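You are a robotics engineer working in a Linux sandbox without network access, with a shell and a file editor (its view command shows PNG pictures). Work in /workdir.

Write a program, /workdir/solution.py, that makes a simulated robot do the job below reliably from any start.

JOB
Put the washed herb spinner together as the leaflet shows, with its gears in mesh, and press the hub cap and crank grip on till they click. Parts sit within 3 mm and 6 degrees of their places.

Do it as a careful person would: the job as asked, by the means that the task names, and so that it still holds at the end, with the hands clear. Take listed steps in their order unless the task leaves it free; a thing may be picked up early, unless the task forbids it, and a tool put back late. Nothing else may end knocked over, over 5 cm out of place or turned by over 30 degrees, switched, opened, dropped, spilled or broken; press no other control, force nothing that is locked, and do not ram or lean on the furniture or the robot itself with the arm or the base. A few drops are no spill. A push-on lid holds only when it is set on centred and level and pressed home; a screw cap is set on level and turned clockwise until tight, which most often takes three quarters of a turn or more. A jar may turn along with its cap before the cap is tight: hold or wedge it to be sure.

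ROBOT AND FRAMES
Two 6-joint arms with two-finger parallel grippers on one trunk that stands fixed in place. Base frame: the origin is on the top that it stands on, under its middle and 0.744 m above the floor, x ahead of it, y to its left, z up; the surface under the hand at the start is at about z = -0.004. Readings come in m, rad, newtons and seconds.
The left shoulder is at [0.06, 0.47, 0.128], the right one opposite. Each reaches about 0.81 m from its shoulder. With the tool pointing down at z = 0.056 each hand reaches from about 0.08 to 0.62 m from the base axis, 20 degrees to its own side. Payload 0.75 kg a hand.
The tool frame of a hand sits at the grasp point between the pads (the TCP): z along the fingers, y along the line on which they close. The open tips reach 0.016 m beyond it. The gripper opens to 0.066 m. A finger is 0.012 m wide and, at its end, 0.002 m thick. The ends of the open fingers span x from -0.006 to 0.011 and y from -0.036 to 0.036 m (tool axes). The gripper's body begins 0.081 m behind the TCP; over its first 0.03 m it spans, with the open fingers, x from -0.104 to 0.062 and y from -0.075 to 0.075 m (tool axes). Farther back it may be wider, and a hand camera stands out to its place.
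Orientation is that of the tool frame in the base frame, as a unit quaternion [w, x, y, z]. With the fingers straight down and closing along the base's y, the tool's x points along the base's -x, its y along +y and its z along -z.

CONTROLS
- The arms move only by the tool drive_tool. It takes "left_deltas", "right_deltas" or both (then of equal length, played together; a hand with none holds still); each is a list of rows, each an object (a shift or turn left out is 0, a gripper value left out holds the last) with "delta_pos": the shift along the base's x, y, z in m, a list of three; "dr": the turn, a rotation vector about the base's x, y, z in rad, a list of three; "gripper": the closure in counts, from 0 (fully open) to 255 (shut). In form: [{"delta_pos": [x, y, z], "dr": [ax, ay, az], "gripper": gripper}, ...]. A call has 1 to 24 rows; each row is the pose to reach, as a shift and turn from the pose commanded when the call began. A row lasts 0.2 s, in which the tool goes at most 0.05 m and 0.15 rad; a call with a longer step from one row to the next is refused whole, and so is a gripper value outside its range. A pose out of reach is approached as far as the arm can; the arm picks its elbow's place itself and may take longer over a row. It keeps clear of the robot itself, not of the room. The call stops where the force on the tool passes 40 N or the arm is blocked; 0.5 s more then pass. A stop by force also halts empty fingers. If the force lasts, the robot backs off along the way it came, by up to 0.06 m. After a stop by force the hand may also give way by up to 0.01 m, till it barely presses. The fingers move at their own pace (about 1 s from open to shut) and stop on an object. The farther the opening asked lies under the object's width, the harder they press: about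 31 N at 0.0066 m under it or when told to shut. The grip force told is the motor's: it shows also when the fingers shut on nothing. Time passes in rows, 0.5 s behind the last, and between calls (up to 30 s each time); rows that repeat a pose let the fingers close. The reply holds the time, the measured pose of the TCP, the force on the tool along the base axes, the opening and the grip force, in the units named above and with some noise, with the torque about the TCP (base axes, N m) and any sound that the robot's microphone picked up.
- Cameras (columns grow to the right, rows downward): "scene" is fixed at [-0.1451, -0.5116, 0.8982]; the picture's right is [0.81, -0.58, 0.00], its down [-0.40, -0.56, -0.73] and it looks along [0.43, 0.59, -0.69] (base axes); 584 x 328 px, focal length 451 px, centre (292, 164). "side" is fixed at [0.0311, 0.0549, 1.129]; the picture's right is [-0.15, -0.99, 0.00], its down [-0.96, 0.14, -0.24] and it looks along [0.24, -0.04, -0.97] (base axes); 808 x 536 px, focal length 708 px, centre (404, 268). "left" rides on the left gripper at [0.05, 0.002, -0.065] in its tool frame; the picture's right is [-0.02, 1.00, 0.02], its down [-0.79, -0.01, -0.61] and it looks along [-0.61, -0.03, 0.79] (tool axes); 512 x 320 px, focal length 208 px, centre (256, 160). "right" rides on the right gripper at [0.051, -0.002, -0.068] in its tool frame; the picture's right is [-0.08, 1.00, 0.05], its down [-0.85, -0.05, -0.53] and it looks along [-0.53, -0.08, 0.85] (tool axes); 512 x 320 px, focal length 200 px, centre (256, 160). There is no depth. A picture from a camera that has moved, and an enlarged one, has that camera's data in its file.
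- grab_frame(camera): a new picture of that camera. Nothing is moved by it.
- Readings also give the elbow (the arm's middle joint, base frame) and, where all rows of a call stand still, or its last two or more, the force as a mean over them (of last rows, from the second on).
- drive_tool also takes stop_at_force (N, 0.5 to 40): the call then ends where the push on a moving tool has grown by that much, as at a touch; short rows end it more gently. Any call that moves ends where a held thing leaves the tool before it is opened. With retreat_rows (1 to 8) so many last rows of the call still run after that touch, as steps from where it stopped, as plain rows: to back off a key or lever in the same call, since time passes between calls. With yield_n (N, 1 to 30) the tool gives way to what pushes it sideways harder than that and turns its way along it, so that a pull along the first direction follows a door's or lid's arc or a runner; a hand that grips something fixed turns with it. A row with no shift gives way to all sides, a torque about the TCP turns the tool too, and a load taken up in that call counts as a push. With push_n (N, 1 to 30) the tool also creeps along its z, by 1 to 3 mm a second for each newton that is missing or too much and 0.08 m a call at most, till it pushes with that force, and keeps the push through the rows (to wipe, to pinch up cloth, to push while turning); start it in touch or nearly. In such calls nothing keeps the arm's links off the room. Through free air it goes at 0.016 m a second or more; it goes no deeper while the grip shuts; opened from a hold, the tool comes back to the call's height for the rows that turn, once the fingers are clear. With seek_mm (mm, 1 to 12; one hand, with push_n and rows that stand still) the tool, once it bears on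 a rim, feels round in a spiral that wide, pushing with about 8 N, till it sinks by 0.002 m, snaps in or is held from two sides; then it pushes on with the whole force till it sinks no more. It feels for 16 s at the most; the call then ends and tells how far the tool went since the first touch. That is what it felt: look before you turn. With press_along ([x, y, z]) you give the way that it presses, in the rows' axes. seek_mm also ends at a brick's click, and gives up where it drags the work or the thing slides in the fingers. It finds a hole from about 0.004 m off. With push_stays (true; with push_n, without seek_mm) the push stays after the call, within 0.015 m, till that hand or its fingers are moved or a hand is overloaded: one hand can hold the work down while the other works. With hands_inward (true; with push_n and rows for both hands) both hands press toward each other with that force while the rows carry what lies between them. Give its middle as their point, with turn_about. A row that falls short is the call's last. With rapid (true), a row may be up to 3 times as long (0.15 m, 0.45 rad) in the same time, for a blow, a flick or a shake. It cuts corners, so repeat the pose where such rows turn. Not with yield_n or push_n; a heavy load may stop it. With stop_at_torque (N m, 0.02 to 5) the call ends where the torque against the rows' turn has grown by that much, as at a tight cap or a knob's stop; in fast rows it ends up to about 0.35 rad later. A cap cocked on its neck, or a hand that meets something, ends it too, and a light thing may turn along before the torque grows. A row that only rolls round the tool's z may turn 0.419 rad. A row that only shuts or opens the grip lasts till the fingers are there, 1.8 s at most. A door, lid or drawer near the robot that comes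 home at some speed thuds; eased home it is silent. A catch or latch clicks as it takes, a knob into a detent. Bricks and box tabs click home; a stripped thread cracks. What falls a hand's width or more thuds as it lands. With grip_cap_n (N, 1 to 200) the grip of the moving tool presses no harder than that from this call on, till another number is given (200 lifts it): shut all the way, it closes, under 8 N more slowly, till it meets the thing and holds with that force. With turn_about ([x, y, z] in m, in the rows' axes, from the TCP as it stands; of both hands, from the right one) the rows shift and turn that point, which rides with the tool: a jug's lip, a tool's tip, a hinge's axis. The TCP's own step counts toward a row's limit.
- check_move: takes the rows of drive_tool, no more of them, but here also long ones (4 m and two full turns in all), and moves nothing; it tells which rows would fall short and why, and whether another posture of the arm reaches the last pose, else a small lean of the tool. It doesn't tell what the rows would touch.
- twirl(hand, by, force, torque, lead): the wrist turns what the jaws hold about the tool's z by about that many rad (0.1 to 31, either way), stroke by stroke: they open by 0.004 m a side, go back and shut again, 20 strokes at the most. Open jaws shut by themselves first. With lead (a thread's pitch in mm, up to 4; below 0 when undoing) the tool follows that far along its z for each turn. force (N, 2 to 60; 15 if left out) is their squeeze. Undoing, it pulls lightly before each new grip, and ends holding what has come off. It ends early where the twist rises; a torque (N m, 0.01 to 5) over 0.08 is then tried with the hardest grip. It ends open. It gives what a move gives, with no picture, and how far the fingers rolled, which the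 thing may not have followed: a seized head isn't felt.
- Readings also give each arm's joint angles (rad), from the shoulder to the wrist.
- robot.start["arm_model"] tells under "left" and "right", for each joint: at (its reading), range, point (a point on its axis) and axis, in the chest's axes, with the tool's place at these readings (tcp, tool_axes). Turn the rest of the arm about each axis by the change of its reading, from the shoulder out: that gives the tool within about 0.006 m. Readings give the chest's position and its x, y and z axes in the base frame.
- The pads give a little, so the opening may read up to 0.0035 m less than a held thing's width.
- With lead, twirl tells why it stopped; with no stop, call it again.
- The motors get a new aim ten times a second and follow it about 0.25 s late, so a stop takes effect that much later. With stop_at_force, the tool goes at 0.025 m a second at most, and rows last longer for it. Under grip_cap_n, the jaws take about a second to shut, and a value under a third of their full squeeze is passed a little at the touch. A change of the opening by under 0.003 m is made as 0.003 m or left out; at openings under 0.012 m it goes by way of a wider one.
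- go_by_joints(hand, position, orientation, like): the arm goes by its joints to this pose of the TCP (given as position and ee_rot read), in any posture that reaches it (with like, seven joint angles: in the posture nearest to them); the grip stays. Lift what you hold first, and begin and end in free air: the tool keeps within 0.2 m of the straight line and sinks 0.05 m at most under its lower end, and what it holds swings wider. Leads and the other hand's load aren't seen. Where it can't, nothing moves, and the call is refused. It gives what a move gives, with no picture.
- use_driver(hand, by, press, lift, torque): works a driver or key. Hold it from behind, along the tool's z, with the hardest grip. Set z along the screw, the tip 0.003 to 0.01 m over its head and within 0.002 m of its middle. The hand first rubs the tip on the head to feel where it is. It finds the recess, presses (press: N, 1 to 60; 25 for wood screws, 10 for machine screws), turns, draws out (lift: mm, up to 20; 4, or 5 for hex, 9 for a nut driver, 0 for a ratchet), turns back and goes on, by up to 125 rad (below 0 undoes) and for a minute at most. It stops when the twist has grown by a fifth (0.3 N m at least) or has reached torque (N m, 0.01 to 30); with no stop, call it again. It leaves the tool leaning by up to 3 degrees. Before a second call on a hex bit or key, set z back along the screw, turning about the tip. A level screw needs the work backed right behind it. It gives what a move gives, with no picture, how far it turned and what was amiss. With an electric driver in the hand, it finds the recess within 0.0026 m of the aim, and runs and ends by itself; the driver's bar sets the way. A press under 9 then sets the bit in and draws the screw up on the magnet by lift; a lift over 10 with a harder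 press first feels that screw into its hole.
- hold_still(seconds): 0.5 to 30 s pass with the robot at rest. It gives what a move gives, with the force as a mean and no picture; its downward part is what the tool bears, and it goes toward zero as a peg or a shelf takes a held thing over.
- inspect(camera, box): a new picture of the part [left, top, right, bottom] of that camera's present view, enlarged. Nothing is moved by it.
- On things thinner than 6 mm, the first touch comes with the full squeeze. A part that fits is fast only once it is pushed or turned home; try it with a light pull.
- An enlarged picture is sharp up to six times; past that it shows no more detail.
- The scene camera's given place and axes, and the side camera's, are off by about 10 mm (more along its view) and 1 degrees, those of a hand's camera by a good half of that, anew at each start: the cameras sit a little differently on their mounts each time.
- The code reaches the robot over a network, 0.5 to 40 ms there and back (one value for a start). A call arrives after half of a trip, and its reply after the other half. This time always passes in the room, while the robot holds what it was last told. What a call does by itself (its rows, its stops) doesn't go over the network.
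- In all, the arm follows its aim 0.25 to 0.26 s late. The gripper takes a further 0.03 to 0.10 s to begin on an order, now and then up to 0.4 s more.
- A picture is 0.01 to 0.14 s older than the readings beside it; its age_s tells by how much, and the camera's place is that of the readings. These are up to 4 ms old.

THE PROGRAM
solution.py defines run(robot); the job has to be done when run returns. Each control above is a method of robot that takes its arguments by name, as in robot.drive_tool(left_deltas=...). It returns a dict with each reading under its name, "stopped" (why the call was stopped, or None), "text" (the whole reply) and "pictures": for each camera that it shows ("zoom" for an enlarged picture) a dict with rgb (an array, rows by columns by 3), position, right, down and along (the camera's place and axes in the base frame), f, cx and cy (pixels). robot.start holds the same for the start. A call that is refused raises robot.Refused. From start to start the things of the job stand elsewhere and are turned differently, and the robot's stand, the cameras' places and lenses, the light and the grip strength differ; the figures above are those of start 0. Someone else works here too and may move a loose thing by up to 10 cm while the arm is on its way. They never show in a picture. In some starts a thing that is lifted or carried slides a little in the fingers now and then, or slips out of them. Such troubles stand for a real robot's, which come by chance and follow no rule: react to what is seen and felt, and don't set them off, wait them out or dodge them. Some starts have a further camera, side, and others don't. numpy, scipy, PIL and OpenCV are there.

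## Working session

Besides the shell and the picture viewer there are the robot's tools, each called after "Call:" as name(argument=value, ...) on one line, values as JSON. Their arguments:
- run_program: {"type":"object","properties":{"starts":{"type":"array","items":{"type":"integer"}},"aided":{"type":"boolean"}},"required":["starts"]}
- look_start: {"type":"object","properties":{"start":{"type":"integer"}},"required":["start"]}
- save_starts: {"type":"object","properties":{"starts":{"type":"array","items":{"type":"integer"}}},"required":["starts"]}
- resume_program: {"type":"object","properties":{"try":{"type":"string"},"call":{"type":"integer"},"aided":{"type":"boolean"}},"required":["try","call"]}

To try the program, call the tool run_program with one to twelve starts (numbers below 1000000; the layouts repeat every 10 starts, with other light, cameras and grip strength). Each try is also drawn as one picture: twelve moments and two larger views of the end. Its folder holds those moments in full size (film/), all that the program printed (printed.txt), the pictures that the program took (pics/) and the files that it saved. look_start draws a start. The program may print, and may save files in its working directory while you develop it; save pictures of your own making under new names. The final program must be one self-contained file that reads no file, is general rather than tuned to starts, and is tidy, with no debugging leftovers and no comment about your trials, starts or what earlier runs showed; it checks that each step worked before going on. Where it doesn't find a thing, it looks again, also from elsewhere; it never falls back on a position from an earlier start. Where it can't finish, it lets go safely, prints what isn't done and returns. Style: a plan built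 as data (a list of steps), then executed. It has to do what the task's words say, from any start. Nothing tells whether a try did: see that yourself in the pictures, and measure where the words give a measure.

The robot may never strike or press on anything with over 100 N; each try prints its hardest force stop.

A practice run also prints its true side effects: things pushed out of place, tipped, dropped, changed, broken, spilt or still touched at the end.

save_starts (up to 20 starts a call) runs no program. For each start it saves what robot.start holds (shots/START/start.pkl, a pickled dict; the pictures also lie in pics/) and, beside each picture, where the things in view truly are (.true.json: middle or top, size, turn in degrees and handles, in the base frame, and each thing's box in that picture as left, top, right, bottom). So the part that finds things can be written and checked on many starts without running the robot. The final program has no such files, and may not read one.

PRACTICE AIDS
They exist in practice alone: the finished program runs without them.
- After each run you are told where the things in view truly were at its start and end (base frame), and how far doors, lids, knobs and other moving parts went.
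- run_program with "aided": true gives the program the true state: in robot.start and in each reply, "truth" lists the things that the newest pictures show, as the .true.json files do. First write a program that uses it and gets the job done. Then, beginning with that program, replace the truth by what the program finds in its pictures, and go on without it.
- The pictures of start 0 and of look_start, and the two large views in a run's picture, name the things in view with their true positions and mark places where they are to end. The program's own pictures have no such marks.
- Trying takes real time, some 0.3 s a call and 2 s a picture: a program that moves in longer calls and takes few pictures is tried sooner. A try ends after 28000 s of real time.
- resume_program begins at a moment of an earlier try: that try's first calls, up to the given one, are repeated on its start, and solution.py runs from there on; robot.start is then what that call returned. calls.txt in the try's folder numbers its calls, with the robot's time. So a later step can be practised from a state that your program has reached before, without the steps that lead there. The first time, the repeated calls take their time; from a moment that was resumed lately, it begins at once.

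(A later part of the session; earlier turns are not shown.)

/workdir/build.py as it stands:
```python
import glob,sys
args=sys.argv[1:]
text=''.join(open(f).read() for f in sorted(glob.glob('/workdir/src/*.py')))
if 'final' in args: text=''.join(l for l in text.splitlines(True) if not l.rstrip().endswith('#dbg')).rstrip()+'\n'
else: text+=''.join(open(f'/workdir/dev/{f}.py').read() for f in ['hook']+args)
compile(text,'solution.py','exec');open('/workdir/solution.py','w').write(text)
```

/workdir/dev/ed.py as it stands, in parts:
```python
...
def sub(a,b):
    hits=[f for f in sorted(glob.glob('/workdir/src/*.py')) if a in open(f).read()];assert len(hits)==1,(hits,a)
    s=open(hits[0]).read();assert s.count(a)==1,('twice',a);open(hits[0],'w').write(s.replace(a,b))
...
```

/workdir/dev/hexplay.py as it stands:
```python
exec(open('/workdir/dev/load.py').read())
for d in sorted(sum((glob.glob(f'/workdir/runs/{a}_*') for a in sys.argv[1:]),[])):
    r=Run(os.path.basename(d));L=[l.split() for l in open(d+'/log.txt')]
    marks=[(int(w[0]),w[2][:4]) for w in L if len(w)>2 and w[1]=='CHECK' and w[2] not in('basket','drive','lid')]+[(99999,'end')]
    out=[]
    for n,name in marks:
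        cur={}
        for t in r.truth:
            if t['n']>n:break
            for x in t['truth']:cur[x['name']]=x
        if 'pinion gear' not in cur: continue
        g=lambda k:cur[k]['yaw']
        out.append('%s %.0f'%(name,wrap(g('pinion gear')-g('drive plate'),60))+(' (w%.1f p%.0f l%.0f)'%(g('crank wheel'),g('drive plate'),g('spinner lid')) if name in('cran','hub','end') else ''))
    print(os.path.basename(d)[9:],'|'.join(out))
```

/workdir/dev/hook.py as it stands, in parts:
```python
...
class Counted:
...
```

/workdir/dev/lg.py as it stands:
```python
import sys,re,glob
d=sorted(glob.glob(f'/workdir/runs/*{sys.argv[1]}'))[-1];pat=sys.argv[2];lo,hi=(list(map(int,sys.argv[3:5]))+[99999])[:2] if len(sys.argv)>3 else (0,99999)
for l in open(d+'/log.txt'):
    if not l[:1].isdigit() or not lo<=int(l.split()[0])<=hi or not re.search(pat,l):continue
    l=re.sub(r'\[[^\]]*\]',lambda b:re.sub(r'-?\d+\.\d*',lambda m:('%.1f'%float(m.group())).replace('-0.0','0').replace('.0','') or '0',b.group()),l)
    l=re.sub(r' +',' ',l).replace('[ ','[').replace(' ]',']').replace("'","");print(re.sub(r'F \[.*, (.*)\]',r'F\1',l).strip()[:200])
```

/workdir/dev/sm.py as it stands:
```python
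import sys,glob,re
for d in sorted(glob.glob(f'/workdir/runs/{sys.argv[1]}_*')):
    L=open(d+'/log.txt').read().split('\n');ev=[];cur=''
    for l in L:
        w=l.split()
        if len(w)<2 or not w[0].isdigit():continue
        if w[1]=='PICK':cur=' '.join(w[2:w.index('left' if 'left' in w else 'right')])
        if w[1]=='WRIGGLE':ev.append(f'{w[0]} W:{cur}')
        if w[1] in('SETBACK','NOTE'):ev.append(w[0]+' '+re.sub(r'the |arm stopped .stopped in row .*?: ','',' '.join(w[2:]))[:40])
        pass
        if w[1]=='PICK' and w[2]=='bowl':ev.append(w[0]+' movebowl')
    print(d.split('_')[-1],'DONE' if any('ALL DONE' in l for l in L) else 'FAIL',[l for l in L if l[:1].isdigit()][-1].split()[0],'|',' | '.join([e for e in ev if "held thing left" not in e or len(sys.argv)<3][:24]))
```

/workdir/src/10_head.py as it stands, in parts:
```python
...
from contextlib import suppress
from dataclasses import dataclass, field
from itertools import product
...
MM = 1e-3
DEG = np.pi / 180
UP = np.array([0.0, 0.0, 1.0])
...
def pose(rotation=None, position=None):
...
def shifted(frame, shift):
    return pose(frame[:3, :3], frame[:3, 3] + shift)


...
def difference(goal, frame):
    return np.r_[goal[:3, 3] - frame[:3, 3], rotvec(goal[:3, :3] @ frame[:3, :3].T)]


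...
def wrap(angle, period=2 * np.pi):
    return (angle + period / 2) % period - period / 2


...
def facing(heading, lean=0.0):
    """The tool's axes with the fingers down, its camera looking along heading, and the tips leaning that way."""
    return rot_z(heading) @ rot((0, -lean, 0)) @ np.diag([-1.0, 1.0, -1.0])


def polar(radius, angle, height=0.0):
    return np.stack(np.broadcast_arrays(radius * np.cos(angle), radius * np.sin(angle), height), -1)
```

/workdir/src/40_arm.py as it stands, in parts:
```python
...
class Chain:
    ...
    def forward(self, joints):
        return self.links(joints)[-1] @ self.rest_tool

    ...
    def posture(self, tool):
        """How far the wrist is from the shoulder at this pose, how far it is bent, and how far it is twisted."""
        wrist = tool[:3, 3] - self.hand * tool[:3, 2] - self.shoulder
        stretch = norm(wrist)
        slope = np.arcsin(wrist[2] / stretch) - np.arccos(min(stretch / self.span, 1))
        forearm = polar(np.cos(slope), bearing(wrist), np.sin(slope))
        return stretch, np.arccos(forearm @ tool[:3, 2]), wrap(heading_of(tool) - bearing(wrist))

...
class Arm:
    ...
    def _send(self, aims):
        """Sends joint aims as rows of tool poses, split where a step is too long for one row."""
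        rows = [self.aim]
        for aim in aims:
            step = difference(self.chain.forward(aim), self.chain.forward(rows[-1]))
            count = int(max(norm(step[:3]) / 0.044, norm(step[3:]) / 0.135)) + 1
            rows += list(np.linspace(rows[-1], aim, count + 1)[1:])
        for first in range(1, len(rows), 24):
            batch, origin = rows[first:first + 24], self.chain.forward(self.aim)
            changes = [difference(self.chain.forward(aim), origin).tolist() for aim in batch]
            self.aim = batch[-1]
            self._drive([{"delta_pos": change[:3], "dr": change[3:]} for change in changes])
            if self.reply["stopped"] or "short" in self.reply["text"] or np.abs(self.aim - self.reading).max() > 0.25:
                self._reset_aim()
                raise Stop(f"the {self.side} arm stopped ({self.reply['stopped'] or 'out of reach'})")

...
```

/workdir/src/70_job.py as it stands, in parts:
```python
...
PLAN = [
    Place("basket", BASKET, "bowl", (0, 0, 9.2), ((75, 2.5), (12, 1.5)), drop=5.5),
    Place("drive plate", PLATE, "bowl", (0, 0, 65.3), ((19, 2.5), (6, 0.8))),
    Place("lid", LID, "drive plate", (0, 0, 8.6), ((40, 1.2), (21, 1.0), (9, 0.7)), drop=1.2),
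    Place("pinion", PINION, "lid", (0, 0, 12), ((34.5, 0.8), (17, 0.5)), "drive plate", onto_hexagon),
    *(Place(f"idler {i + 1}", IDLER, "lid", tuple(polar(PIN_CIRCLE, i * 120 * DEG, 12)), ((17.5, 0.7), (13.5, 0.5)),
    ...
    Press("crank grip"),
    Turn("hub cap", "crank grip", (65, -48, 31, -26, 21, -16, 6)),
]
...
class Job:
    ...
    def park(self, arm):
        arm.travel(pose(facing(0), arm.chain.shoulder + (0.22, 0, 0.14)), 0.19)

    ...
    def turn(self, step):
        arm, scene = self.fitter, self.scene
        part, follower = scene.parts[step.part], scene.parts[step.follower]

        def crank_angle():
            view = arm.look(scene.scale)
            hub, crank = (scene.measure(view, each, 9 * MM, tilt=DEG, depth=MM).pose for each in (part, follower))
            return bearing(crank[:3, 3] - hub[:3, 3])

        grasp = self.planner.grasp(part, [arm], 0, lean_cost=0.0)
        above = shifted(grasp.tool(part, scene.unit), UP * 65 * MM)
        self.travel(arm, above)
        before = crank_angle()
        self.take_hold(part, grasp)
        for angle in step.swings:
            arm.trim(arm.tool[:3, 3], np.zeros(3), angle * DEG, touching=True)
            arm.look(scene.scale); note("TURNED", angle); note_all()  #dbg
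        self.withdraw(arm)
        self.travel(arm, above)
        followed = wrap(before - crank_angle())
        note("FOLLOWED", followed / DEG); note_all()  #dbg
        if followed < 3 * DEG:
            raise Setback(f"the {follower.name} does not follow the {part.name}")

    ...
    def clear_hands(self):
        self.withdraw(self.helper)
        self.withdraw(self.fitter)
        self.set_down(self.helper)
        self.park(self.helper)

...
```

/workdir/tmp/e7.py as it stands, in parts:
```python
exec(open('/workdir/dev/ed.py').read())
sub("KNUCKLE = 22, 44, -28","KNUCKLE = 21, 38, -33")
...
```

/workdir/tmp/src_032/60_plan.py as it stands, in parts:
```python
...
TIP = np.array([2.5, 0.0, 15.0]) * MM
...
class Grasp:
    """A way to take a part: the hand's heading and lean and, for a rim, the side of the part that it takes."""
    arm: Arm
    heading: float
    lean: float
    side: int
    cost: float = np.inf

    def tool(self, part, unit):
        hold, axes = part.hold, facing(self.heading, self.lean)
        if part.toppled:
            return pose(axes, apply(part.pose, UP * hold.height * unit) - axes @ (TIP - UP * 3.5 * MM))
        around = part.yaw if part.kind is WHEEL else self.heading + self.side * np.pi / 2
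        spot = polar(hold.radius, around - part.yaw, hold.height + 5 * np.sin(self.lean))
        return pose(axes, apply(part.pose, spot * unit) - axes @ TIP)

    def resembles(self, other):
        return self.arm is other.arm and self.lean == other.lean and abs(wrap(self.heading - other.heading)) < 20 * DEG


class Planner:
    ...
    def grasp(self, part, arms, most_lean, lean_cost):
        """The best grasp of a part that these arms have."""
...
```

```bash
cd /workdir && cat > tmp/e.py <<'EOF'
exec(open('/workdir/dev/ed.py').read())
sub('''    cost: float = np.inf

    def tool(self, part, unit):''','''    cost: float = np.inf
    rise: float = 0.0  # by how many mm the part is taken higher than usual

    def tool(self, part, unit):''')
sub('hold.height + 5 * np.sin(self.lean))','hold.height + self.rise + 5 * np.sin(self.lean))')
sub('(65, -48, 31, -26, 21, -16, 6)','(110, -48, 31, -26, 21, -16, 8)')
sub('''each, 9 * MM, tilt=DEG, depth=MM).pose''','''each, 20 * MM, tilt=DEG, depth=MM).pose''')
sub('''        grasp = self.planner.grasp(part, [arm], 0, lean_cost=0.0)
        above = shifted(grasp.tool(part, scene.unit), UP * 65 * MM)
''','''        grasp = replace(self.planner.grasp(part, [arm], 0, lean_cost=0.0), rise=3.5)
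        above = shifted(grasp.tool(part, scene.unit), UP * 65 * MM)
        way = -np.copysign(1, arm.chain.posture(above)[2])
''')
sub('np.zeros(3), angle * DEG, touching=True)','np.zeros(3), way * angle * DEG, touching=True)')
sub('followed = wrap(before - crank_angle())','followed = way * wrap(before - crank_angle())')
sub('from dataclasses import dataclass, field','from dataclasses import dataclass, field, replace')
EOF
python tmp/e.py && python build.py; cat src/30_view.py src/20_shape.py
```

```text
# ---------------------------------------------------------------- measuring in pictures

class Picture:
    def __init__(self, data):
        self.rgb = cv2.GaussianBlur(np.asarray(data["rgb"], np.float32), (0, 0), 0.7)
        self.f, self.centre = float(data["f"]), np.array([data["cx"], data["cy"]], float) - 0.5
        self.size = np.array(self.rgb.shape[1::-1])
        axes = np.array([data["right"], data["down"], data["along"]]).T
        self.camera = pose(Rotation.from_matrix(axes).as_matrix(), data["position"])

    def project(self, local):
        return local[..., :2] / np.maximum(local[..., 2:], 1e-3) * self.f + self.centre

    def shows(self, pixels, margin=3):
        return ((pixels > margin) & (pixels < self.size - 1 - margin)).all(-1)

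    def sample(self, pixels, image=None):
        pixels = np.asarray(pixels, np.float32)
        return cv2.remap(self.rgb if image is None else image, pixels[..., 0], pixels[..., 1],
                         cv2.INTER_LINEAR, borderMode=cv2.BORDER_REPLICATE)

    def edges_across(self, pixels, normals, reach):
        """Offsets (px) and strengths (0 to 1) of the clearest edges along each normal."""
        steps = np.arange(-reach - 4, reach + 5)
        line = pixels[:, None] + steps[:, None] * normals[:, None]
        along = normals[:, None, ::-1] * (1, -1)
        colour = np.mean([self.sample(line + k * along) for k in (-2, -1, 0, 1, 2)], 0)
        slope = (colour[:, 2:] - colour[:, :-2]) / 2
        size = norm(slope, axis=-1)
        before, middle, after = size[:, 2:-4], size[:, 3:-3], size[:, 4:-2]
        sharp = np.minimum(middle, norm(slope[:, 3:-3] - (slope[:, :-6] + slope[:, 6:]) / 2, axis=-1))
        sharp = sharp / (1.0 + 0.008 * colour[:, 4:-4].mean(-1))
        strength = np.where((middle > before) & (middle >= after), sharp ** 2 / (sharp ** 2 + 2 * sharp + 1.5), 0)
        offset = steps[4:-4] + 0.5 * (before - after) / np.minimum(before - 2 * middle + after, -1e-6)
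        best = np.argsort(-strength, 1)[:, :5]
        return np.take_along_axis(offset, best, 1), np.take_along_axis(strength, best, 1)


@dataclass
class Fit:
    pose: np.ndarray
    score: float = 0.0
    count: int = 0
    scores: dict = field(default_factory=dict)
    sure: bool = False
    marked: bool = False  # whether the edges that show its turn were seen


class View:
    """The pictures taken from one place of a camera, and the fitting of shapes to them."""

    def __init__(self, picture, camera, scale):
        self.pictures, self.camera, self.scale = [picture], camera, scale * MM
        self.screens, self.source = [], None

    def zoom(self, points, margin=0.0):
        """Adds an enlarged picture of the region that holds these points."""
        if len(points) == 0:
            return
        whole, local = self.pictures[0], self.local(np.atleast_2d(points))
        pixels, rim = whole.project(local), margin * whole.f / max(local[:, 2].min(), 0.03)
        low, high = np.clip(pixels.min(0) - rim, 0, whole.size), np.clip(pixels.max(0) + rim, 0, whole.size)
        share = max(((high - low) / whole.size).max(), 1 / 6)
        if share < 0.8 and (high > low).all():
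            corner = np.clip((low + high - whole.size * share) / 2, 0, whole.size * (1 - share))
            self.pictures.append(Picture(self.source(np.r_[corner, corner + whole.size * share].round(2).tolist())))

    def screen(self, shape, frame, scale=None):
        """Declares a body that hides what lies behind it."""
        self.screens.append((shape, inv(frame), scale or self.scale))

    def hidden(self, points):
        hidden = np.zeros(len(points), bool)
        for shape, back, scale in self.screens:
            hidden |= shape.hides(apply(back, points) / scale, apply(back, self.camera[:3, 3]) / scale)
        return hidden

    def local(self, points):
        return (points - self.camera[:3, 3]) @ self.camera[:3, :3]

    def outline(self, shape, frame, only=None):
        """The visible edge points of a shape at this pose, with their directions and tags."""
        eye = apply(inv(frame), self.camera[:3, 3]) / self.scale
        points, tangents, tags = shape.outline(eye)
        world = apply(frame, points * self.scale)
        keep = self.pictures[0].shows(self.pictures[0].project(self.local(world))) & ((tags != "foot") | (eye[2] < 0))
        if only is not None:
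            keep &= np.isin(tags, only)
        keep[keep] = ~shape.hides(points[keep], eye) & ~self.hidden(world[keep])
        return world[keep], tangents[keep] @ frame[:3, :3].T, tags[keep]

    def edges(self, points, tangents, reach):
        """For each point: the direction across its edge, the offsets (m) and strengths of edges seen there, and the blur."""
        local, heading = self.local(points), tangents @ self.camera[:3, :3]
        flat = local[:, :2] / local[:, 2:]
        normals = unit(heading[:, :2] - flat * heading[:, 2:])[:, ::-1] * (1, -1)
        across = np.c_[normals, -(normals * flat).sum(1)] @ self.camera[:3, :3].T
        offsets, strengths, blur = np.zeros((len(points), 5)), np.zeros((len(points), 5)), np.ones(len(points))
        left = np.ones(len(points), bool)
        for picture in sorted(self.pictures, key=lambda p: -p.f):
            pixels = picture.project(local)
            mine = left & picture.shows(pixels)
            if mine.any():
                grain = local[mine, 2] / picture.f
                width = int(np.clip(reach / np.median(grain), 3, 60))
                found, strengths[mine] = picture.edges_across(pixels[mine], normals[mine], width)
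                offsets[mine], blur[mine] = found * grain[:, None], np.hypot(0.55 * grain, 0.08 * MM)
                left &= ~mine
        return across, offsets, strengths, blur

    def shows(self, shape, frame, mark):
        return len(self.outline(shape, frame, [mark.tag])[0]) >= mark.least

    def support(self, shape, frame, mark):
        """How well the picture's edges bear out a shape's mark at this pose, from 0 to 1."""
        points, tangents, _ = self.outline(shape, frame, [mark.tag])
        if len(points) < mark.least:
            return 0.0
        _, offsets, strengths, blur = self.edges(points, tangents, 2 * mark.slack * MM)
        width = np.hypot(blur, mark.slack * MM)[:, None]
        return float((strengths * np.exp(-0.5 * (offsets / width) ** 2)).max(1).sum() / (len(points) + 6))

    def _settle(self, shape, frame, prior, stiffness, reach, only):
        """One round of fitting: edges are gathered once, and several starts are annealed onto them."""
        points, tangents, tags = self.outline(shape, frame, only)
        if len(points) < 12:
            return Fit(frame)
        across, offsets, strengths, blur = self.edges(points, tangents, reach)
        slope = np.c_[across, np.cross(points - frame[:3, 3], across)]
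        home = difference(prior, frame)
        loose = inv(slope.T @ slope / (len(points) * (reach / 6) ** 2) + stiffness)
        starts = 16 if reach > 1.2 * MM else 1
        change = np.random.default_rng(0).standard_normal((starts, 6)) @ np.linalg.cholesky(loose).T
        change[0] = 0
        for share in np.r_[np.geomspace(0.3, 0.02, 10), 0, 0, 0]:
            width = np.hypot(blur, reach * share)
            miss = offsets - (change @ slope.T)[..., None]
            pull = strengths * np.exp(-0.5 * (miss / width[:, None]) ** 2)
            nearest = pull.argmax(-1)[..., None]
            weight = np.take_along_axis(pull, nearest, -1)[..., 0]
            weighted = slope.T * (weight / width ** 2)[:, None]
            hessian = weighted @ slope + stiffness
            push = weighted @ np.take_along_axis(miss, nearest, -1) + ((home - change) @ stiffness)[..., None]
            change = change + np.linalg.solve(hessian, push)[..., 0]
        strain = (((change - home) @ stiffness) * (change - home)).sum(1)
        best = np.argmax(weight.sum(1) - strain / 2)
        scores = {tag: float(weight[best, tags == tag].mean()) for tag in set(tags.tolist())}
        return Fit(nudged(frame, change[best]), float(weight[best].mean()), len(points), scores)

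    def fit(self, shape, guess, shift, tilt, spin=0.01 * DEG, only=None, reach=None):
        """Fits a shape's pose, given a guess and its likely errors in place, tilt and turn about the vertical."""
        stiffness = np.diag(np.r_[np.ones(3) * shift, tilt, tilt, spin] ** -2.0)
        result, reach = Fit(guess), reach or min(2.5 * np.max(shift), 8 * MM)
        for width in (reach, reach / 2, min(reach / 4, 1.1 * MM), 0.4 * MM):
            result = self._settle(shape, result.pose, guess, stiffness, width, only)
        return result

    def search(self, shape, guess, radius, depth, only=None):
        """The pose, shifted sideways and along the line of sight, at which the shape's edges match best."""
        points, tangents, _ = self.outline(shape, guess, only)
        if len(points) < 12:
            return guess
        thin = slice(None, None, len(points) // 200 + 1)
        local, heading = self.local(points[thin]), tangents[thin] @ self.camera[:3, :3]
        picture = max(self.pictures, key=lambda p: (p.shows(p.project(local)).mean() > 0.8, p.f))
        ray = unit(local.mean(0))
        step = max(radius / 14, 0.8 * norm(local.mean(0)) / picture.f)
        heading = heading[:, :2] - local[:, :2] / local[:, 2:] * heading[:, 2:]
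        bins = np.round((np.arctan2(heading[:, 1], heading[:, 0]) / np.pi + 0.5) * 6).astype(int) % 6
        maps = self._edge_maps(picture, 0.7 * step * picture.f / np.median(local[:, 2]))
        axes = np.vstack([self.camera[:2, :3], ray])
        across, along = np.arange(-radius, radius + step / 2, step), np.linspace(-depth, depth, 7)
        shifts = np.stack(np.meshgrid(across, across, along), -1).reshape(-1, 3) @ axes
        pixels = np.clip(np.round(picture.project(local + shifts[:, None])), 0, picture.size - 1).astype(int)
        best = maps[bins, pixels[..., 1], pixels[..., 0]].sum(1).argmax()
        return shifted(guess, self.camera[:3, :3] @ shifts[best])

    @staticmethod
    def _edge_maps(picture, blur):
        fine = picture.rgb - cv2.GaussianBlur(picture.rgb, (0, 0), 3)
        dx, dy = cv2.Sobel(fine, -1, 1, 0) / 8, cv2.Sobel(fine, -1, 0, 1) / 8
        floor = 1.5 + 0.02 * picture.rgb.mean(-1)
        sizes = np.array([norm(dx * np.cos(a) + dy * np.sin(a), axis=-1) for a in np.arange(6) * np.pi / 6])
        maps = (sizes - sizes.mean(0)) / (sizes.max(0) + floor)
        maps[:, [0, -1]], maps[:, :, [0, -1]] = 0, 0
        return np.array([cv2.GaussianBlur(m, (0, 0), max(blur, 0.6)) for m in maps])

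    def spin(self, shape, frame, mark, loyalty):
        """The pose, turned about its axis, at which the marking edges match best. The given turn gets a head start."""
        best, most = frame, self.support(shape, frame, mark) + loyalty
        if not loyalty or most < 0.5:
            for angle in np.arange(-mark.period / 2, mark.period / 2, mark.step):
                turned = frame @ pose(rot_z(angle * DEG))
                support = self.support(shape, turned, mark)
                if support > most:
                    best, most = turned, support
        return best

    def spots(self, kind, floor, count=5, cell=2.5 * MM):
        """Likely places of a part that stands at this height, by its colour against its surround, best first."""
        picture = self.pictures[0]
        grid = np.stack(np.meshgrid(*(np.arange(*span, cell) for span in WORK_AREA), [floor]), -1)[:, :, 0]
        tones = (np.log(picture.rgb + 10) @ kind.tone).astype(np.float32)
        angles, contrasts = np.arange(24) * np.pi / 12, []
        for radius, height in kind.rims:
            points = grid + UP * height * self.scale
            pixels = picture.project(self.local(points))
            seen = picture.shows(pixels, 0)
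            seen[seen] = ~self.hidden(points[seen])
            tone = cv2.blur(np.where(seen, picture.sample(pixels, tones), -1e4), (2, 2))
            tone[tone < -1e2] = np.nan
            inner, outer = (np.array([np.roll(tone, -np.round(step[1::-1]).astype(int), (0, 1))
                                      for step in polar((radius + side * (4.5 + radius / 25)) * self.scale / cell, angles)])
                            for side in (-1, 1))
            contrasts.append(np.nan_to_num(np.tanh((inner - outer) / 0.35)))
        clarity = cv2.GaussianBlur((np.max(contrasts, 0) + np.min(contrasts, 0) / 4).mean(0), (0, 0), 0.8)
        peaks = (clarity == cv2.dilate(clarity, np.ones((15, 15)))) & (clarity > 0.42)
        return list(grid[peaks][np.argsort(-clarity[peaks])[:count]])


# ---------------------------------------------------------------- shapes of the parts

class Shape:
    """A part's sharp edges and opaque faces, in mm about its own axis, from its foot up."""

    def __init__(self):
        self.points, self.tangents, self.tags = np.zeros((0, 3)), np.zeros((0, 3)), []
        self.faces, self.flanks, self.discs = [], [], []

    def _add(self, points, tangents, tag):
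        self.points = np.vstack([self.points, points])
        self.tangents = np.vstack([self.tangents, np.broadcast_to(tangents, points.shape)])
        self.tags += [tag] * len(points)

    def lathe(self, tag, profile, rims=(), flanks=(), at=(0.0, 0.0)):
        """Adds a turned body: its (radius, height) profile, and which corners and stretches show as edges."""
        for i in rims:
            radius, height = profile[i]
            count = 24 if radius < 5.8 else 56 if radius < 20 else 140
            angles = (np.arange(count) + 0.5) * 2 * np.pi / count
            self._add(polar(radius, angles, height) + [*at[:2], 0], polar(1, angles + np.pi / 2), tag)
        faces = [(*at[:2], *a, *b) for a, b in zip(profile, profile[1:])]
        self.faces += faces
        self.discs += [(*at[:2], height, radius) for radius, height in profile]
        self.flanks += [(faces[i], tag) for i in flanks]
        return self

    def foot(self, *radii):
        """Adds circles on the underside, which show only once the part has toppled."""
        return self.lathe("foot", [(radius, 0) for radius in (0, *radii, self.discs[0][3])], range(1, len(radii) + 1))

    def line(self, tag, a, b, count):
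        a, b = np.array(a, float), np.array(b, float)
        self._add(a + np.outer((np.arange(count) + 1) / (count + 1), b - a), unit(b - a), tag)
        return self

    def outline(self, eye):
        """Points, directions and tags of all edges, with the flanks' outlines as seen from eye."""
        points, tangents, tags = [self.points], [self.tangents], list(self.tags)
        shares = np.linspace(0.1, 0.9, 9)
        for (x, y, r0, z0, r1, z1), tag in self.flanks:
            toward = eye[:2] - (x, y)
            cosine = (r0 + (r1 - r0) * (eye[2] - z0) / (z1 - z0)) / (norm(toward) + 1e-9)
            if abs(cosine) < 0.95:
                for angle in bearing(toward) + np.array([-1, 1]) * np.arccos(cosine):
                    a, b = polar(r0, angle, z0), polar(r1, angle, z1)
                    points.append(a + np.outer(shares, b - a) + (x, y, 0))
                    tangents.append(np.tile(unit(b - a), (len(shares), 1)))
                    tags += [tag] * len(shares)
        return np.vstack(points), np.vstack(tangents), np.array(tags)

    def hides(self, points, eye):
        """Which of the points a face of this shape hides from eye."""
        x, y, r0, z0, r1, z1 = np.array(self.faces, float).T
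        ray = unit(eye - points)
        dx, dy, dz = ray.T[:, :, None]
        px, py, pz = points[:, :1] - x, points[:, 1:2] - y, points[:, 2:] - z0
        flat = z0 == z1
        rise = np.where(flat, 1.0, z1 - z0)
        slope = (r1 - r0) / rise
        with np.errstate(all="ignore"):
            t = -pz / dz
            radius = np.hypot(px + t * dx, py + t * dy)
            hit = flat & (t > 0.6) & ((radius - r0) * (radius - r1) < 0)
            level = r0 + slope * pz
            a = dx * dx + dy * dy - (slope * dz) ** 2
            b = px * dx + py * dy - level * slope * dz
            root = np.sqrt(b * b - a * (px * px + py * py - level * level))
            for t in ((-b - root) / a, (-b + root) / a):
                hit |= ~flat & (t > 0.6) & (np.abs((pz + t * dz) / rise - 0.5) < 0.5)
        return hit.any(1)
```

Call:
run_program(starts=[99,104,105,106], aided=true)

```text
start 99: the program ran to its end; ended at 661 s after 974 calls; force stops 0; side effects: none; picture: runs/038_start99/film.png
truly, at the start (base frame, m): spinner bowl middle [0.38, 0.207, 0.034], turned -101.0 degrees; spinner basket middle [0.279, 0.39, 0.025], turned -108.0 degrees; drive plate middle [0.471, 0.399, 0.021], turned -90.0 degrees; spinner lid middle [0.458, 0.006, 0.008], turned -87.0 degrees; pinion gear middle [0.253, 0.084, 0.004], turned -62.0 degrees; idler gear middle [0.409, -0.142, 0.004], turned -124.0 degrees; idler gear middle [0.226, 0.155, 0.004], turned -93.0 degrees; idler gear middle [0.306, 0.505, 0.004], turned -68.0 degrees; crank wheel middle [0.305, -0.021, 0.016], turned -60.0 degrees; hub cap middle [0.162, 0.23, 0.002], turned 72.0 degrees; crank grip middle [0.332, -0.162, 0.009], turned 95.0 degrees; green lolly stick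 middle [0.445, 0.613, 0.043], turned -104.0 degrees; orange lolly stick middle [0.372, 0.632, 0.043], turned -104.0 degrees; purple lolly stick middle [0.3, 0.651, 0.043], turned -104.0 degrees; filter housing middle [0.249, -0.27, 0.061], turned 99.0 degrees; filter housing middle [0.397, -0.255, 0.061], turned 96.0 degrees
truly, at the end (base frame, m): spinner bowl middle [0.379, 0.208, 0.034], turned -101.0 degrees; spinner basket middle [0.379, 0.208, 0.033], turned -152.0 degrees; drive plate middle [0.38, 0.209, 0.083], turned 159.0 degrees; spinner lid middle [0.379, 0.209, 0.078], turned -104.0 degrees; pinion gear middle [0.379, 0.209, 0.085], turned -143.0 degrees; idler gear middle [0.404, 0.216, 0.085], turned 139.0 degrees; idler gear middle [0.361, 0.227, 0.085], turned -26.0 degrees; idler gear middle [0.373, 0.184, 0.085], turned -51.0 degrees; crank wheel middle [0.38, 0.209, 0.097], turned 35.0 degrees; hub cap middle [0.38, 0.209, 0.106], turned 6.0 degrees; crank grip middle [0.408, 0.229, 0.115], turned -36.0 degrees; carbon cartridge middle [0.296, -0.388, 0.041], turned -45.0 degrees; seal ring middle [0.199, -0.464, 0.01], turned -84.0 degrees; purple lolly stick middle [0.3, 0.651, 0.043], turned -104.0 degrees; resin cartridge middle [0.321, -0.318, 0.041], turned -72.0 degrees; orange lolly stick middle [0.372, 0.632, 0.043], turned -104.0 degrees

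start 104: the program ran to its end; ended at 397 s after 458 calls; force stops 0; side effects: none; picture: runs/038_start104/film.png
truly, at the start (base frame, m): spinner bowl middle [0.408, 0.157, 0.033], turned -84.0 degrees; spinner basket middle [0.246, 0.369, 0.023], turned -121.0 degrees; drive plate middle [0.455, 0.406, 0.02], turned -80.0 degrees; spinner lid middle [0.468, -0.068, 0.007], turned -103.0 degrees; pinion gear middle [0.237, 0.5, 0.003], turned -98.0 degrees; idler gear middle [0.262, 0.233, 0.003], turned -93.0 degrees; idler gear middle [0.225, 0.157, 0.003], turned -84.0 degrees; idler gear middle [0.327, -0.175, 0.003], turned -127.0 degrees; crank wheel middle [0.282, -0.045, 0.015], turned -83.0 degrees; hub cap middle [0.256, 0.041, 0.001], turned 112.0 degrees; crank grip middle [0.358, -0.103, 0.007], turned 102.0 degrees; sediment cartridge middle [0.485, -0.409, 0.04], turned -105.0 degrees; filter housing middle [0.343, -0.33, 0.051], turned 102.0 degrees; filter base middle [0.405, -0.563, 0.016], turned -113.0 degrees; resin cartridge middle [0.284, -0.381, 0.04], turned -107.0 degrees; seal ring middle [0.237, -0.504, 0.009], turned -108.0 degrees
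truly, at the end (base frame, m): spinner bowl middle [0.407, 0.156, 0.033], turned -85.0 degrees; spinner basket middle [0.407, 0.156, 0.032], turned -132.0 degrees; drive plate middle [0.407, 0.155, 0.081], turned -109.0 degrees; spinner lid middle [0.406, 0.155, 0.077], turned -81.0 degrees; pinion gear middle [0.196, 0.447, 0.002], turned -91.0 degrees; idler gear middle [0.262, 0.233, 0.003], turned -93.0 degrees; idler gear middle [0.225, 0.157, 0.003], turned -84.0 degrees; idler gear middle [0.327, -0.175, 0.003], turned -127.0 degrees; crank wheel middle [0.282, -0.045, 0.015], turned -83.0 degrees; hub cap middle [0.256, 0.041, 0.001], turned 112.0 degrees; crank grip middle [0.358, -0.103, 0.007], turned 102.0 degrees; resin cartridge middle [0.284, -0.381, 0.04], turned -107.0 degrees; carbon cartridge middle [0.217, -0.375, 0.04], turned -78.0 degrees; purple lolly stick middle [0.278, 0.612, 0.042], turned -91.0 degrees; filter housing middle [0.343, -0.33, 0.051], turned 102.0 degrees; orange lolly stick middle [0.353, 0.611, 0.042], turned -91.0 degrees
Not done: place pinion, place idler 1, place idler 2, place idler 3, place crank wheel, place hub cap, press hub cap, place crank grip, press crank grip, turn hub cap - the left arm stopped (out of reach)

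start 105: the program ran to its end; ended at 742 s after 1058 calls; force stops 0; side effects: none; picture: runs/038_start105/film.png
truly, at the start (base frame, m): spinner bowl middle [0.389, 0.118, 0.032], turned -100.0 degrees; spinner basket middle [0.529, 0.311, 0.022], turned -99.0 degrees; drive plate middle [0.358, 0.325, 0.019], turned -75.0 degrees; spinner lid middle [0.477, -0.039, 0.005], turned -74.0 degrees; pinion gear middle [0.49, 0.4, 0.001], turned -95.0 degrees; idler gear middle [0.322, -0.096, 0.001], turned -98.0 degrees; idler gear middle [0.24, 0.145, 0.001], turned -96.0 degrees; idler gear middle [0.226, 0.078, 0.001], turned -133.0 degrees; crank wheel middle [0.25, -0.042, 0.013], turned -92.0 degrees; hub cap middle [0.234, 0.248, -0.002], turned 80.0 degrees; crank grip middle [0.158, -0.138, 0.005], turned 112.0 degrees; orange lolly stick middle [0.443, 0.585, 0.04], turned -97.0 degrees; purple lolly stick middle [0.368, 0.594, 0.04], turned -97.0 degrees; filter housing middle [0.375, -0.254, 0.053], turned 45.0 degrees; green lolly stick middle [0.517, 0.577, 0.04], turned -97.0 degrees; blue lolly stick middle [0.452, 0.665, 0.04], turned -97.0 degrees
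truly, at the end (base frame, m): spinner bowl middle [0.388, 0.115, 0.032], turned -100.0 degrees; spinner basket middle [0.388, 0.116, 0.031], turned 179.0 degrees; drive plate middle [0.389, 0.116, 0.082], turned -140.0 degrees; spinner lid middle [0.389, 0.116, 0.077], turned -75.0 degrees; pinion gear middle [0.389, 0.116, 0.084], turned 160.0 degrees; idler gear middle [0.363, 0.123, 0.084], turned 119.0 degrees; idler gear middle [0.408, 0.134, 0.084], turned 23.0 degrees; idler gear middle [0.396, 0.09, 0.084], turned -2.0 degrees; crank wheel middle [0.389, 0.116, 0.097], turned -142.0 degrees; hub cap middle [0.389, 0.116, 0.106], turned -5.0 degrees; crank grip middle [0.361, 0.094, 0.115], turned -174.0 degrees; carbon cartridge middle [0.272, -0.392, 0.038], turned -42.0 degrees; resin cartridge middle [0.352, -0.379, 0.038], turned -83.0 degrees; purple lolly stick middle [0.368, 0.594, 0.04], turned -97.0 degrees; seal ring middle [0.213, -0.482, 0.007], turned -107.0 degrees; filter housing middle [0.188, -0.309, 0.053], turned 40.0 degrees

start 106: the program ran to its end; ended at 732 s after 998 calls; force stops 0; side effects: none; picture: runs/038_start106/film.png
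truly, at the start (base frame, m): spinner bowl middle [0.395, 0.217, 0.033], turned -121.0 degrees; spinner basket middle [0.486, 0.408, 0.024], turned -106.0 degrees; drive plate middle [0.283, 0.409, 0.02], turned -60.0 degrees; spinner lid middle [0.467, -0.039, 0.007], turned -98.0 degrees; pinion gear middle [0.32, -0.101, 0.003], turned -63.0 degrees; idler gear middle [0.384, -0.114, 0.003], turned -85.0 degrees; idler gear middle [0.269, 0.179, 0.003], turned -81.0 degrees; idler gear middle [0.206, 0.142, 0.003], turned -75.0 degrees; crank wheel middle [0.282, 0.014, 0.015], turned -74.0 degrees; hub cap middle [0.272, 0.27, 0.001], turned 118.0 degrees; crank grip middle [0.385, 0.543, 0.007], turned 80.0 degrees; filter base middle [0.403, -0.508, 0.018], turned -73.0 degrees; resin cartridge middle [0.343, -0.325, 0.04], turned -124.0 degrees; sediment cartridge middle [0.504, -0.342, 0.04], turned -136.0 degrees; filter housing middle [0.474, -0.271, 0.057], turned 91.0 degrees; seal ring middle [0.233, -0.424, 0.01], turned -90.0 degrees
truly, at the end (base frame, m): spinner bowl middle [0.395, 0.215, 0.033], turned -122.0 degrees; spinner basket middle [0.394, 0.215, 0.032], turned -131.0 degrees; drive plate middle [0.394, 0.215, 0.082], turned -161.0 degrees; spinner lid middle [0.394, 0.215, 0.078], turned -84.0 degrees; pinion gear middle [0.394, 0.215, 0.085], turned -102.0 degrees; idler gear middle [0.415, 0.23, 0.085], turned -168.0 degrees; idler gear middle [0.397, 0.189, 0.085], turned -46.0 degrees; idler gear middle [0.37, 0.226, 0.085], turned 2.0 degrees; crank wheel middle [0.394, 0.214, 0.097], turned -114.0 degrees; hub cap middle [0.394, 0.215, 0.107], turned 98.0 degrees; crank grip middle [0.38, 0.183, 0.115], turned -34.0 degrees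; seal ring middle [0.233, -0.424, 0.01], turned -90.0 degrees; purple lolly stick middle [0.28, 0.632, 0.042], turned -71.0 degrees; seal ring middle [0.233, -0.521, 0.01], turned -90.0 degrees; resin cartridge middle [0.343, -0.325, 0.04], turned -124.0 degrees; carbon cartridge middle [0.245, -0.316, 0.04], turned -88.0 degrees
```

```bash
cd /workdir; python dev/hexplay.py 038 | cut -c1-300; python dev/sm.py 038 | cut -c1-400; for s in 99 105 106; do python dev/lg.py 038_start$s 'FOLLOWED' | cut -c1-150 | head -3; done; python dev/lg.py 038_start104 'PICK|SETBACK|short|reach|STOP' 280 460 | cut -c1-330 | head -40; cat dev/hook.py | head -60
```

```text
104 end 18 (w-83.0 p-109 l-81)
105 pini 0|idle -1|idle 0|idle 0|cran 0 (w-166.0 p-61 l-75)|hub 0 (w-166.0 p-61 l-75)|cran 8 (w-167.0 p-61 l-75)|end 0 (w-142.0 p-140 l-75)
106 pini -1|idle 0|idle 0|idle 0|cran 1 (w-136.0 p-76 l-84)|hub 0 (w-136.0 p-76 l-84)|cran -1 (w-134.0 p-76 l-84)|end -1 (w-114.0 p-161 l-84)
99 pini 0|idle -1|idle 0|idle 0|cran 0 (w14.0 p-121 l-103)|hub 1 (w14.0 p-121 l-103)|cran 1 (w14.0 p-121 l-103)|end -2 (w35.0 p159 l-104)
start104 FAIL 458 | 333 pinion is not where it should be | 386 left arm stopped (out of reach) | 404 left arm stopped (out of reach) | 423 left arm stopped (out of reach) | 442 left arm stopped (out of reach)
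start105 DONE 1058 | 204 drive plate is not where it should be | 347 W:lid | 677 W:idler 3 | 951 W:crank grip
start106 DONE 998 | 97 basket is not where it should be | 835 W:hub cap
start99 DONE 974 | 
959 FOLLOWED 20.36
1043 FOLLOWED 24.15
983 FOLLOWED 19.5
324 PICK pinion left 90.0 0.0 1 2.12 [239.8 496.8 -3.6]
333 SETBACK the pinion is not where it should be
378 PICK pinion left 0.0 0.0 1 0.2 [198 442.7 -3.7]
386 TEXT None left hand out of reach, approached as far as the arm can: row 3 (row 3: the arm would meet the robots body; short by 0.003 m and 0.0 rad)
386 SETBACK the left arm stopped (out of reach)
398 PICK pinion left 90.0 15.0 1 0.81 [195.7 444.7 -3.9]
404 TEXT None left hand out of reach, approached as far as the arm can: row 2 (row 2: the arm would meet the robots body; short by 0.007 m and 0.0 rad)
404 SETBACK the left arm stopped (out of reach)
417 PICK pinion left 120.0 15.0 1 1.04 [193.7 444.6 -4.7]
423 TEXT None left hand out of reach, approached as far as the arm can: row 3 (row 3: the arm would meet the robots body; short by 0.015 m and 0.017 rad)
423 SETBACK the left arm stopped (out of reach)
436 PICK pinion left 75.0 30.0 1 1.08 [193.8 444 -4.2]
442 TEXT None left hand out of reach, approached as far as the arm can: row 2 (row 2: the arm would meet the robots body; short by 0.01 m and 0.0 rad)
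442 SETBACK the left arm stopped (out of reach)


import pickle,time
np.set_printoptions(precision=2,suppress=True,linewidth=200)
U=np.r_[[1e3]*3,[57.3]*3]
TK={'spinner bowl':BOWL,'spinner basket':BASKET,'drive plate':PLATE,'spinner lid':LID,'pinion gear':PINION,'idler gear':IDLER,'crank wheel':WHEEL,'hub cap':CAP,'crank grip':GRIP}
KN=dict(zip(TK.values(),'bowl basket plate lid pinion idler wheel cap grip'.split()));NK={v:k for k,v in KN.items()}
DBG=dict(n=0,robot=None,log=None,truth=None)
def note(*a):
    if DBG['log']: print(DBG['n'],*[round(float(x),2) if isinstance(x,float) else x for x in a],file=DBG['log'],flush=True)
def note_reply(arm):
    if DBG['log']: pickle.dump(dict(n=DBG['n'],side=arm.side,aim=arm.aim,q=arm.reading,strain=arm.strain,wanted=arm.wanted,off=arm.offsets,F=arm.reply[arm.side+'_wrist_force'],w=arm.opening),DBG['views'])
    t=arm.reply['text'];odd=[l for l in t.split('\n') if l and not l.startswith(('stops so far','left_','right_','chest','t:','left joints','right joints'))]
    if odd or arm.reply['stopped']: note('   TEXT',arm.reply['stopped'],' | '.join(odd)[:300])
def keep(tag,view,items):
    if DBG['log']:
        pickle.dump(dict(n=DBG['n'],tag=tag,pics=[p.n for p in view.pictures],camera=view.camera,scale=view.scale/MM,items=items,screens=[(getattr(s,'half',None) or next((KN[k] for k in KN if k.shape is s),None),b,c) for s,b,c in view.screens]),DBG['views']);DBG['views'].flush()
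def note_fit(view,part,f):
    note('  see',part.name,f.score,f.count,{k:round(v,2) for k,v in f.scores.items() if k!='body'} or '','d',difference(f.pose,part.pose)*U,'z',f.pose[2,3]/MM,'tilt',f.pose[:2,2]/DEG,'yaw',round(bearing(f.pose[:3,0])/DEG,1));keep('see',view,[(KN[part.kind],f.pose)])
def note_spot(view,kind,c,f):
    d=[norm(f.pose[:2,3]-t['centre'][:2]) for t in (DBG['truth'] or [])+(DBG['truth0'] or []) if TK.get(t['name']) is kind]
    note('  spot',KN[kind],c,f.score,f.count,'off',round(min(d+[9.999])/MM),f.pose[:3,3]/MM,f.pose[:2,2]/DEG,{k:round(v,2) for k,v in f.scores.items() if k!='body'} or '');keep('spot',view,[(KN[kind],f.pose)])
def snap(point,size=0.12,cams=('scene',)):
    r=DBG['robot']
    for c in cams:
        p=r.start['pictures'].get(c)
        if p is None: continue
        P=Picture(p);v=View(P,P.camera,1);v.source=lambda box:r.inspect(camera=c,box=box)['pictures']['zoom'];v.zoom(point,size);note('snap',c)
class Counted:
    def __init__(s,r): s.r=r;s.start=r.start;s.Refused=r.Refused;DBG.update(robot=s,log=open('log.txt','w'),views=open('views.pkl','wb'),truth=r.start.get('truth'),truth0=r.start.get('truth'))
    def __getattr__(s,k):
        def call(**a):
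            x=getattr(s.r,k)(**a);DBG['n']+=1
            for c,p in (x.get('pictures') or {}).items():p['n']=DBG['n']
            if x.get('truth'):DBG['truth']=x['truth'];pickle.dump(dict(n=DBG['n'],truth=[t for t in x['truth'] if t['name'] in TK]),DBG['views'])
            return x
        return call
_pi=Picture.__init__
def _pj(s,d): _pi(s,d);s.n=d.get('n')
Picture.__init__=_pj
def tpose(t): return pose(rot_z(t['yaw']*DEG),[*t['centre'][:2],t['foot_top_z'][0]])
def note_truth(kind):
    for t in DBG['truth'] or []:
        if TK.get(t['name']) is kind and t['foot_top_z'][1]>0.05: note('   truth',KN[kind],np.array(t['centre'][:2])/MM,np.array(t['foot_top_z'])/MM,t['yaw'],t.get('tilt'))
_run=run
def run(robot): _run(Counted(robot))

def note_all():
    c={t['name']:t for t in DBG['truth'] or []}
    if 'pinion gear' in c and 'drive plate' in c: note('   YAWS','hex',wrap(c['pinion gear']['yaw']-c['drive plate']['yaw'],60),*[f"{KN[TK[t['name']]]}{t['yaw']:.0f}/{t.get('tilt')}" for t in DBG['truth'] if t['name'] in TK])
```

```bash
cd /workdir && cat > dev/reach.py <<'EOF'

def run(robot):
    robot=Counted(robot);job=Job(robot,PLAN);job.clear_hands();job.park(job.fitter);arm=job.fitter
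    out=open('reach.txt','w')
    origin=arm.chain.forward(arm.aim)
    for z in (0.005,0.07):
      for b in (-75,-40,0,40):
        for h in (-135,-90,-45,0,45,90):
          for l in (-40,-30,-15,0,15,30):
            ax=facing((b+h)*DEG,l*DEG);sh=arm.chain.shoulder*(1,1,0)
            P=[pose(facing(b*DEG),sh+polar(.27,b*DEG,.15)),pose(facing((b+h)*DEG),sh+polar(.27,b*DEG,.1))]+[pose(ax,sh+polar(r,b*DEG,z)-ax@TIP) for r in (.28,.24,.21,.18,.165,.15,.135,.12,.105,.09,.075)]
            rows=[difference(p,origin).tolist() for p in P]
            try: t=robot.check_move(left_deltas=[{'delta_pos':c[:3],'dr':c[3:]} for c in rows])['text']
            except robot.Refused as e: t='REFUSED '+str(e)
            print(z,b,h,l,'#',t.replace('\n',' | '),file=out,flush=True)
EOF
python build.py reach
```

```text
(no output)
```

Call:
run_program(starts=[104], aided=true)

```text
start 104: the program ran to its end; ended at 20 s after 296 calls; force stops 0; side effects: none; picture: runs/039_start104/film.png
truly, at the start (base frame, m): spinner bowl middle [0.408, 0.157, 0.033], turned -84.0 degrees; spinner basket middle [0.246, 0.369, 0.023], turned -121.0 degrees; drive plate middle [0.455, 0.406, 0.02], turned -80.0 degrees; spinner lid middle [0.468, -0.068, 0.007], turned -103.0 degrees; pinion gear middle [0.237, 0.5, 0.003], turned -98.0 degrees; idler gear middle [0.262, 0.233, 0.003], turned -93.0 degrees; idler gear middle [0.225, 0.157, 0.003], turned -84.0 degrees; idler gear middle [0.327, -0.175, 0.003], turned -127.0 degrees; crank wheel middle [0.282, -0.045, 0.015], turned -83.0 degrees; hub cap middle [0.256, 0.041, 0.001], turned 112.0 degrees; crank grip middle [0.358, -0.103, 0.007], turned 102.0 degrees; sediment cartridge middle [0.485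, -0.409, 0.04], turned -105.0 degrees; filter housing middle [0.343, -0.33, 0.051], turned 102.0 degrees; filter base middle [0.405, -0.563, 0.016], turned -113.0 degrees; resin cartridge middle [0.284, -0.381, 0.04], turned -107.0 degrees; seal ring middle [0.237, -0.504, 0.009], turned -108.0 degrees
truly, at the end (base frame, m): spinner bowl middle [0.408, 0.157, 0.033], turned -84.0 degrees; spinner basket middle [0.246, 0.369, 0.023], turned -121.0 degrees; drive plate middle [0.455, 0.406, 0.02], turned -80.0 degrees; spinner lid middle [0.468, -0.068, 0.007], turned -103.0 degrees; pinion gear middle [0.237, 0.5, 0.003], turned -98.0 degrees; idler gear middle [0.262, 0.233, 0.003], turned -93.0 degrees; idler gear middle [0.225, 0.157, 0.003], turned -84.0 degrees; idler gear middle [0.327, -0.175, 0.003], turned -127.0 degrees; crank wheel middle [0.282, -0.045, 0.015], turned -83.0 degrees; hub cap middle [0.256, 0.041, 0.001], turned 112.0 degrees; crank grip middle [0.358, -0.103, 0.007], turned 102.0 degrees; resin cartridge middle [0.284, -0.381, 0.04], turned -107.0 degrees; carbon cartridge middle [0.217, -0.375, 0.04], turned -78.0 degrees; filter housing middle [0.343, -0.33, 0.051], turned 102.0 degrees; purple lolly stick middle [0.278, 0.612, 0.042], turned -91.0 degrees; seal ring middle [0.237, -0.504, 0.009], turned -108.0 degrees
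```

```bash
cd /workdir && python build.py; grep -E '^0.005 0 (0|90) (0|-30) ' runs/039_start104/reach.txt | cut -c1-1300
```

```text
0.005 0 0 -30 # left hand would fall short: row 12, 13 (row 12: the arm would meet the robot's body; short by 0.018 m and 0.0 rad; no clear posture reaches the last pose from here)
0.005 0 0 0 # left hand would fall short: row 10, 11, 12, 13 (row 10: the arm would meet the robot's body; short by 0.014 m and 0.0 rad; no clear posture reaches the last pose from here)
0.005 0 90 -30 # left hand would fall short: row 6, 7, 8, 9, 10, 11, 12, 13 (row 6: the arm would meet the robot's body; short by 0.004 m and 0.0 rad; no clear posture reaches the last pose from here)
0.005 0 90 0 # left hand would fall short: row 7, 8, 9, 10, 11, 12, 13 (row 7: the arm would meet the robot's body; short by 0.007 m and 0.0 rad; no clear posture reaches the last pose from here)
```

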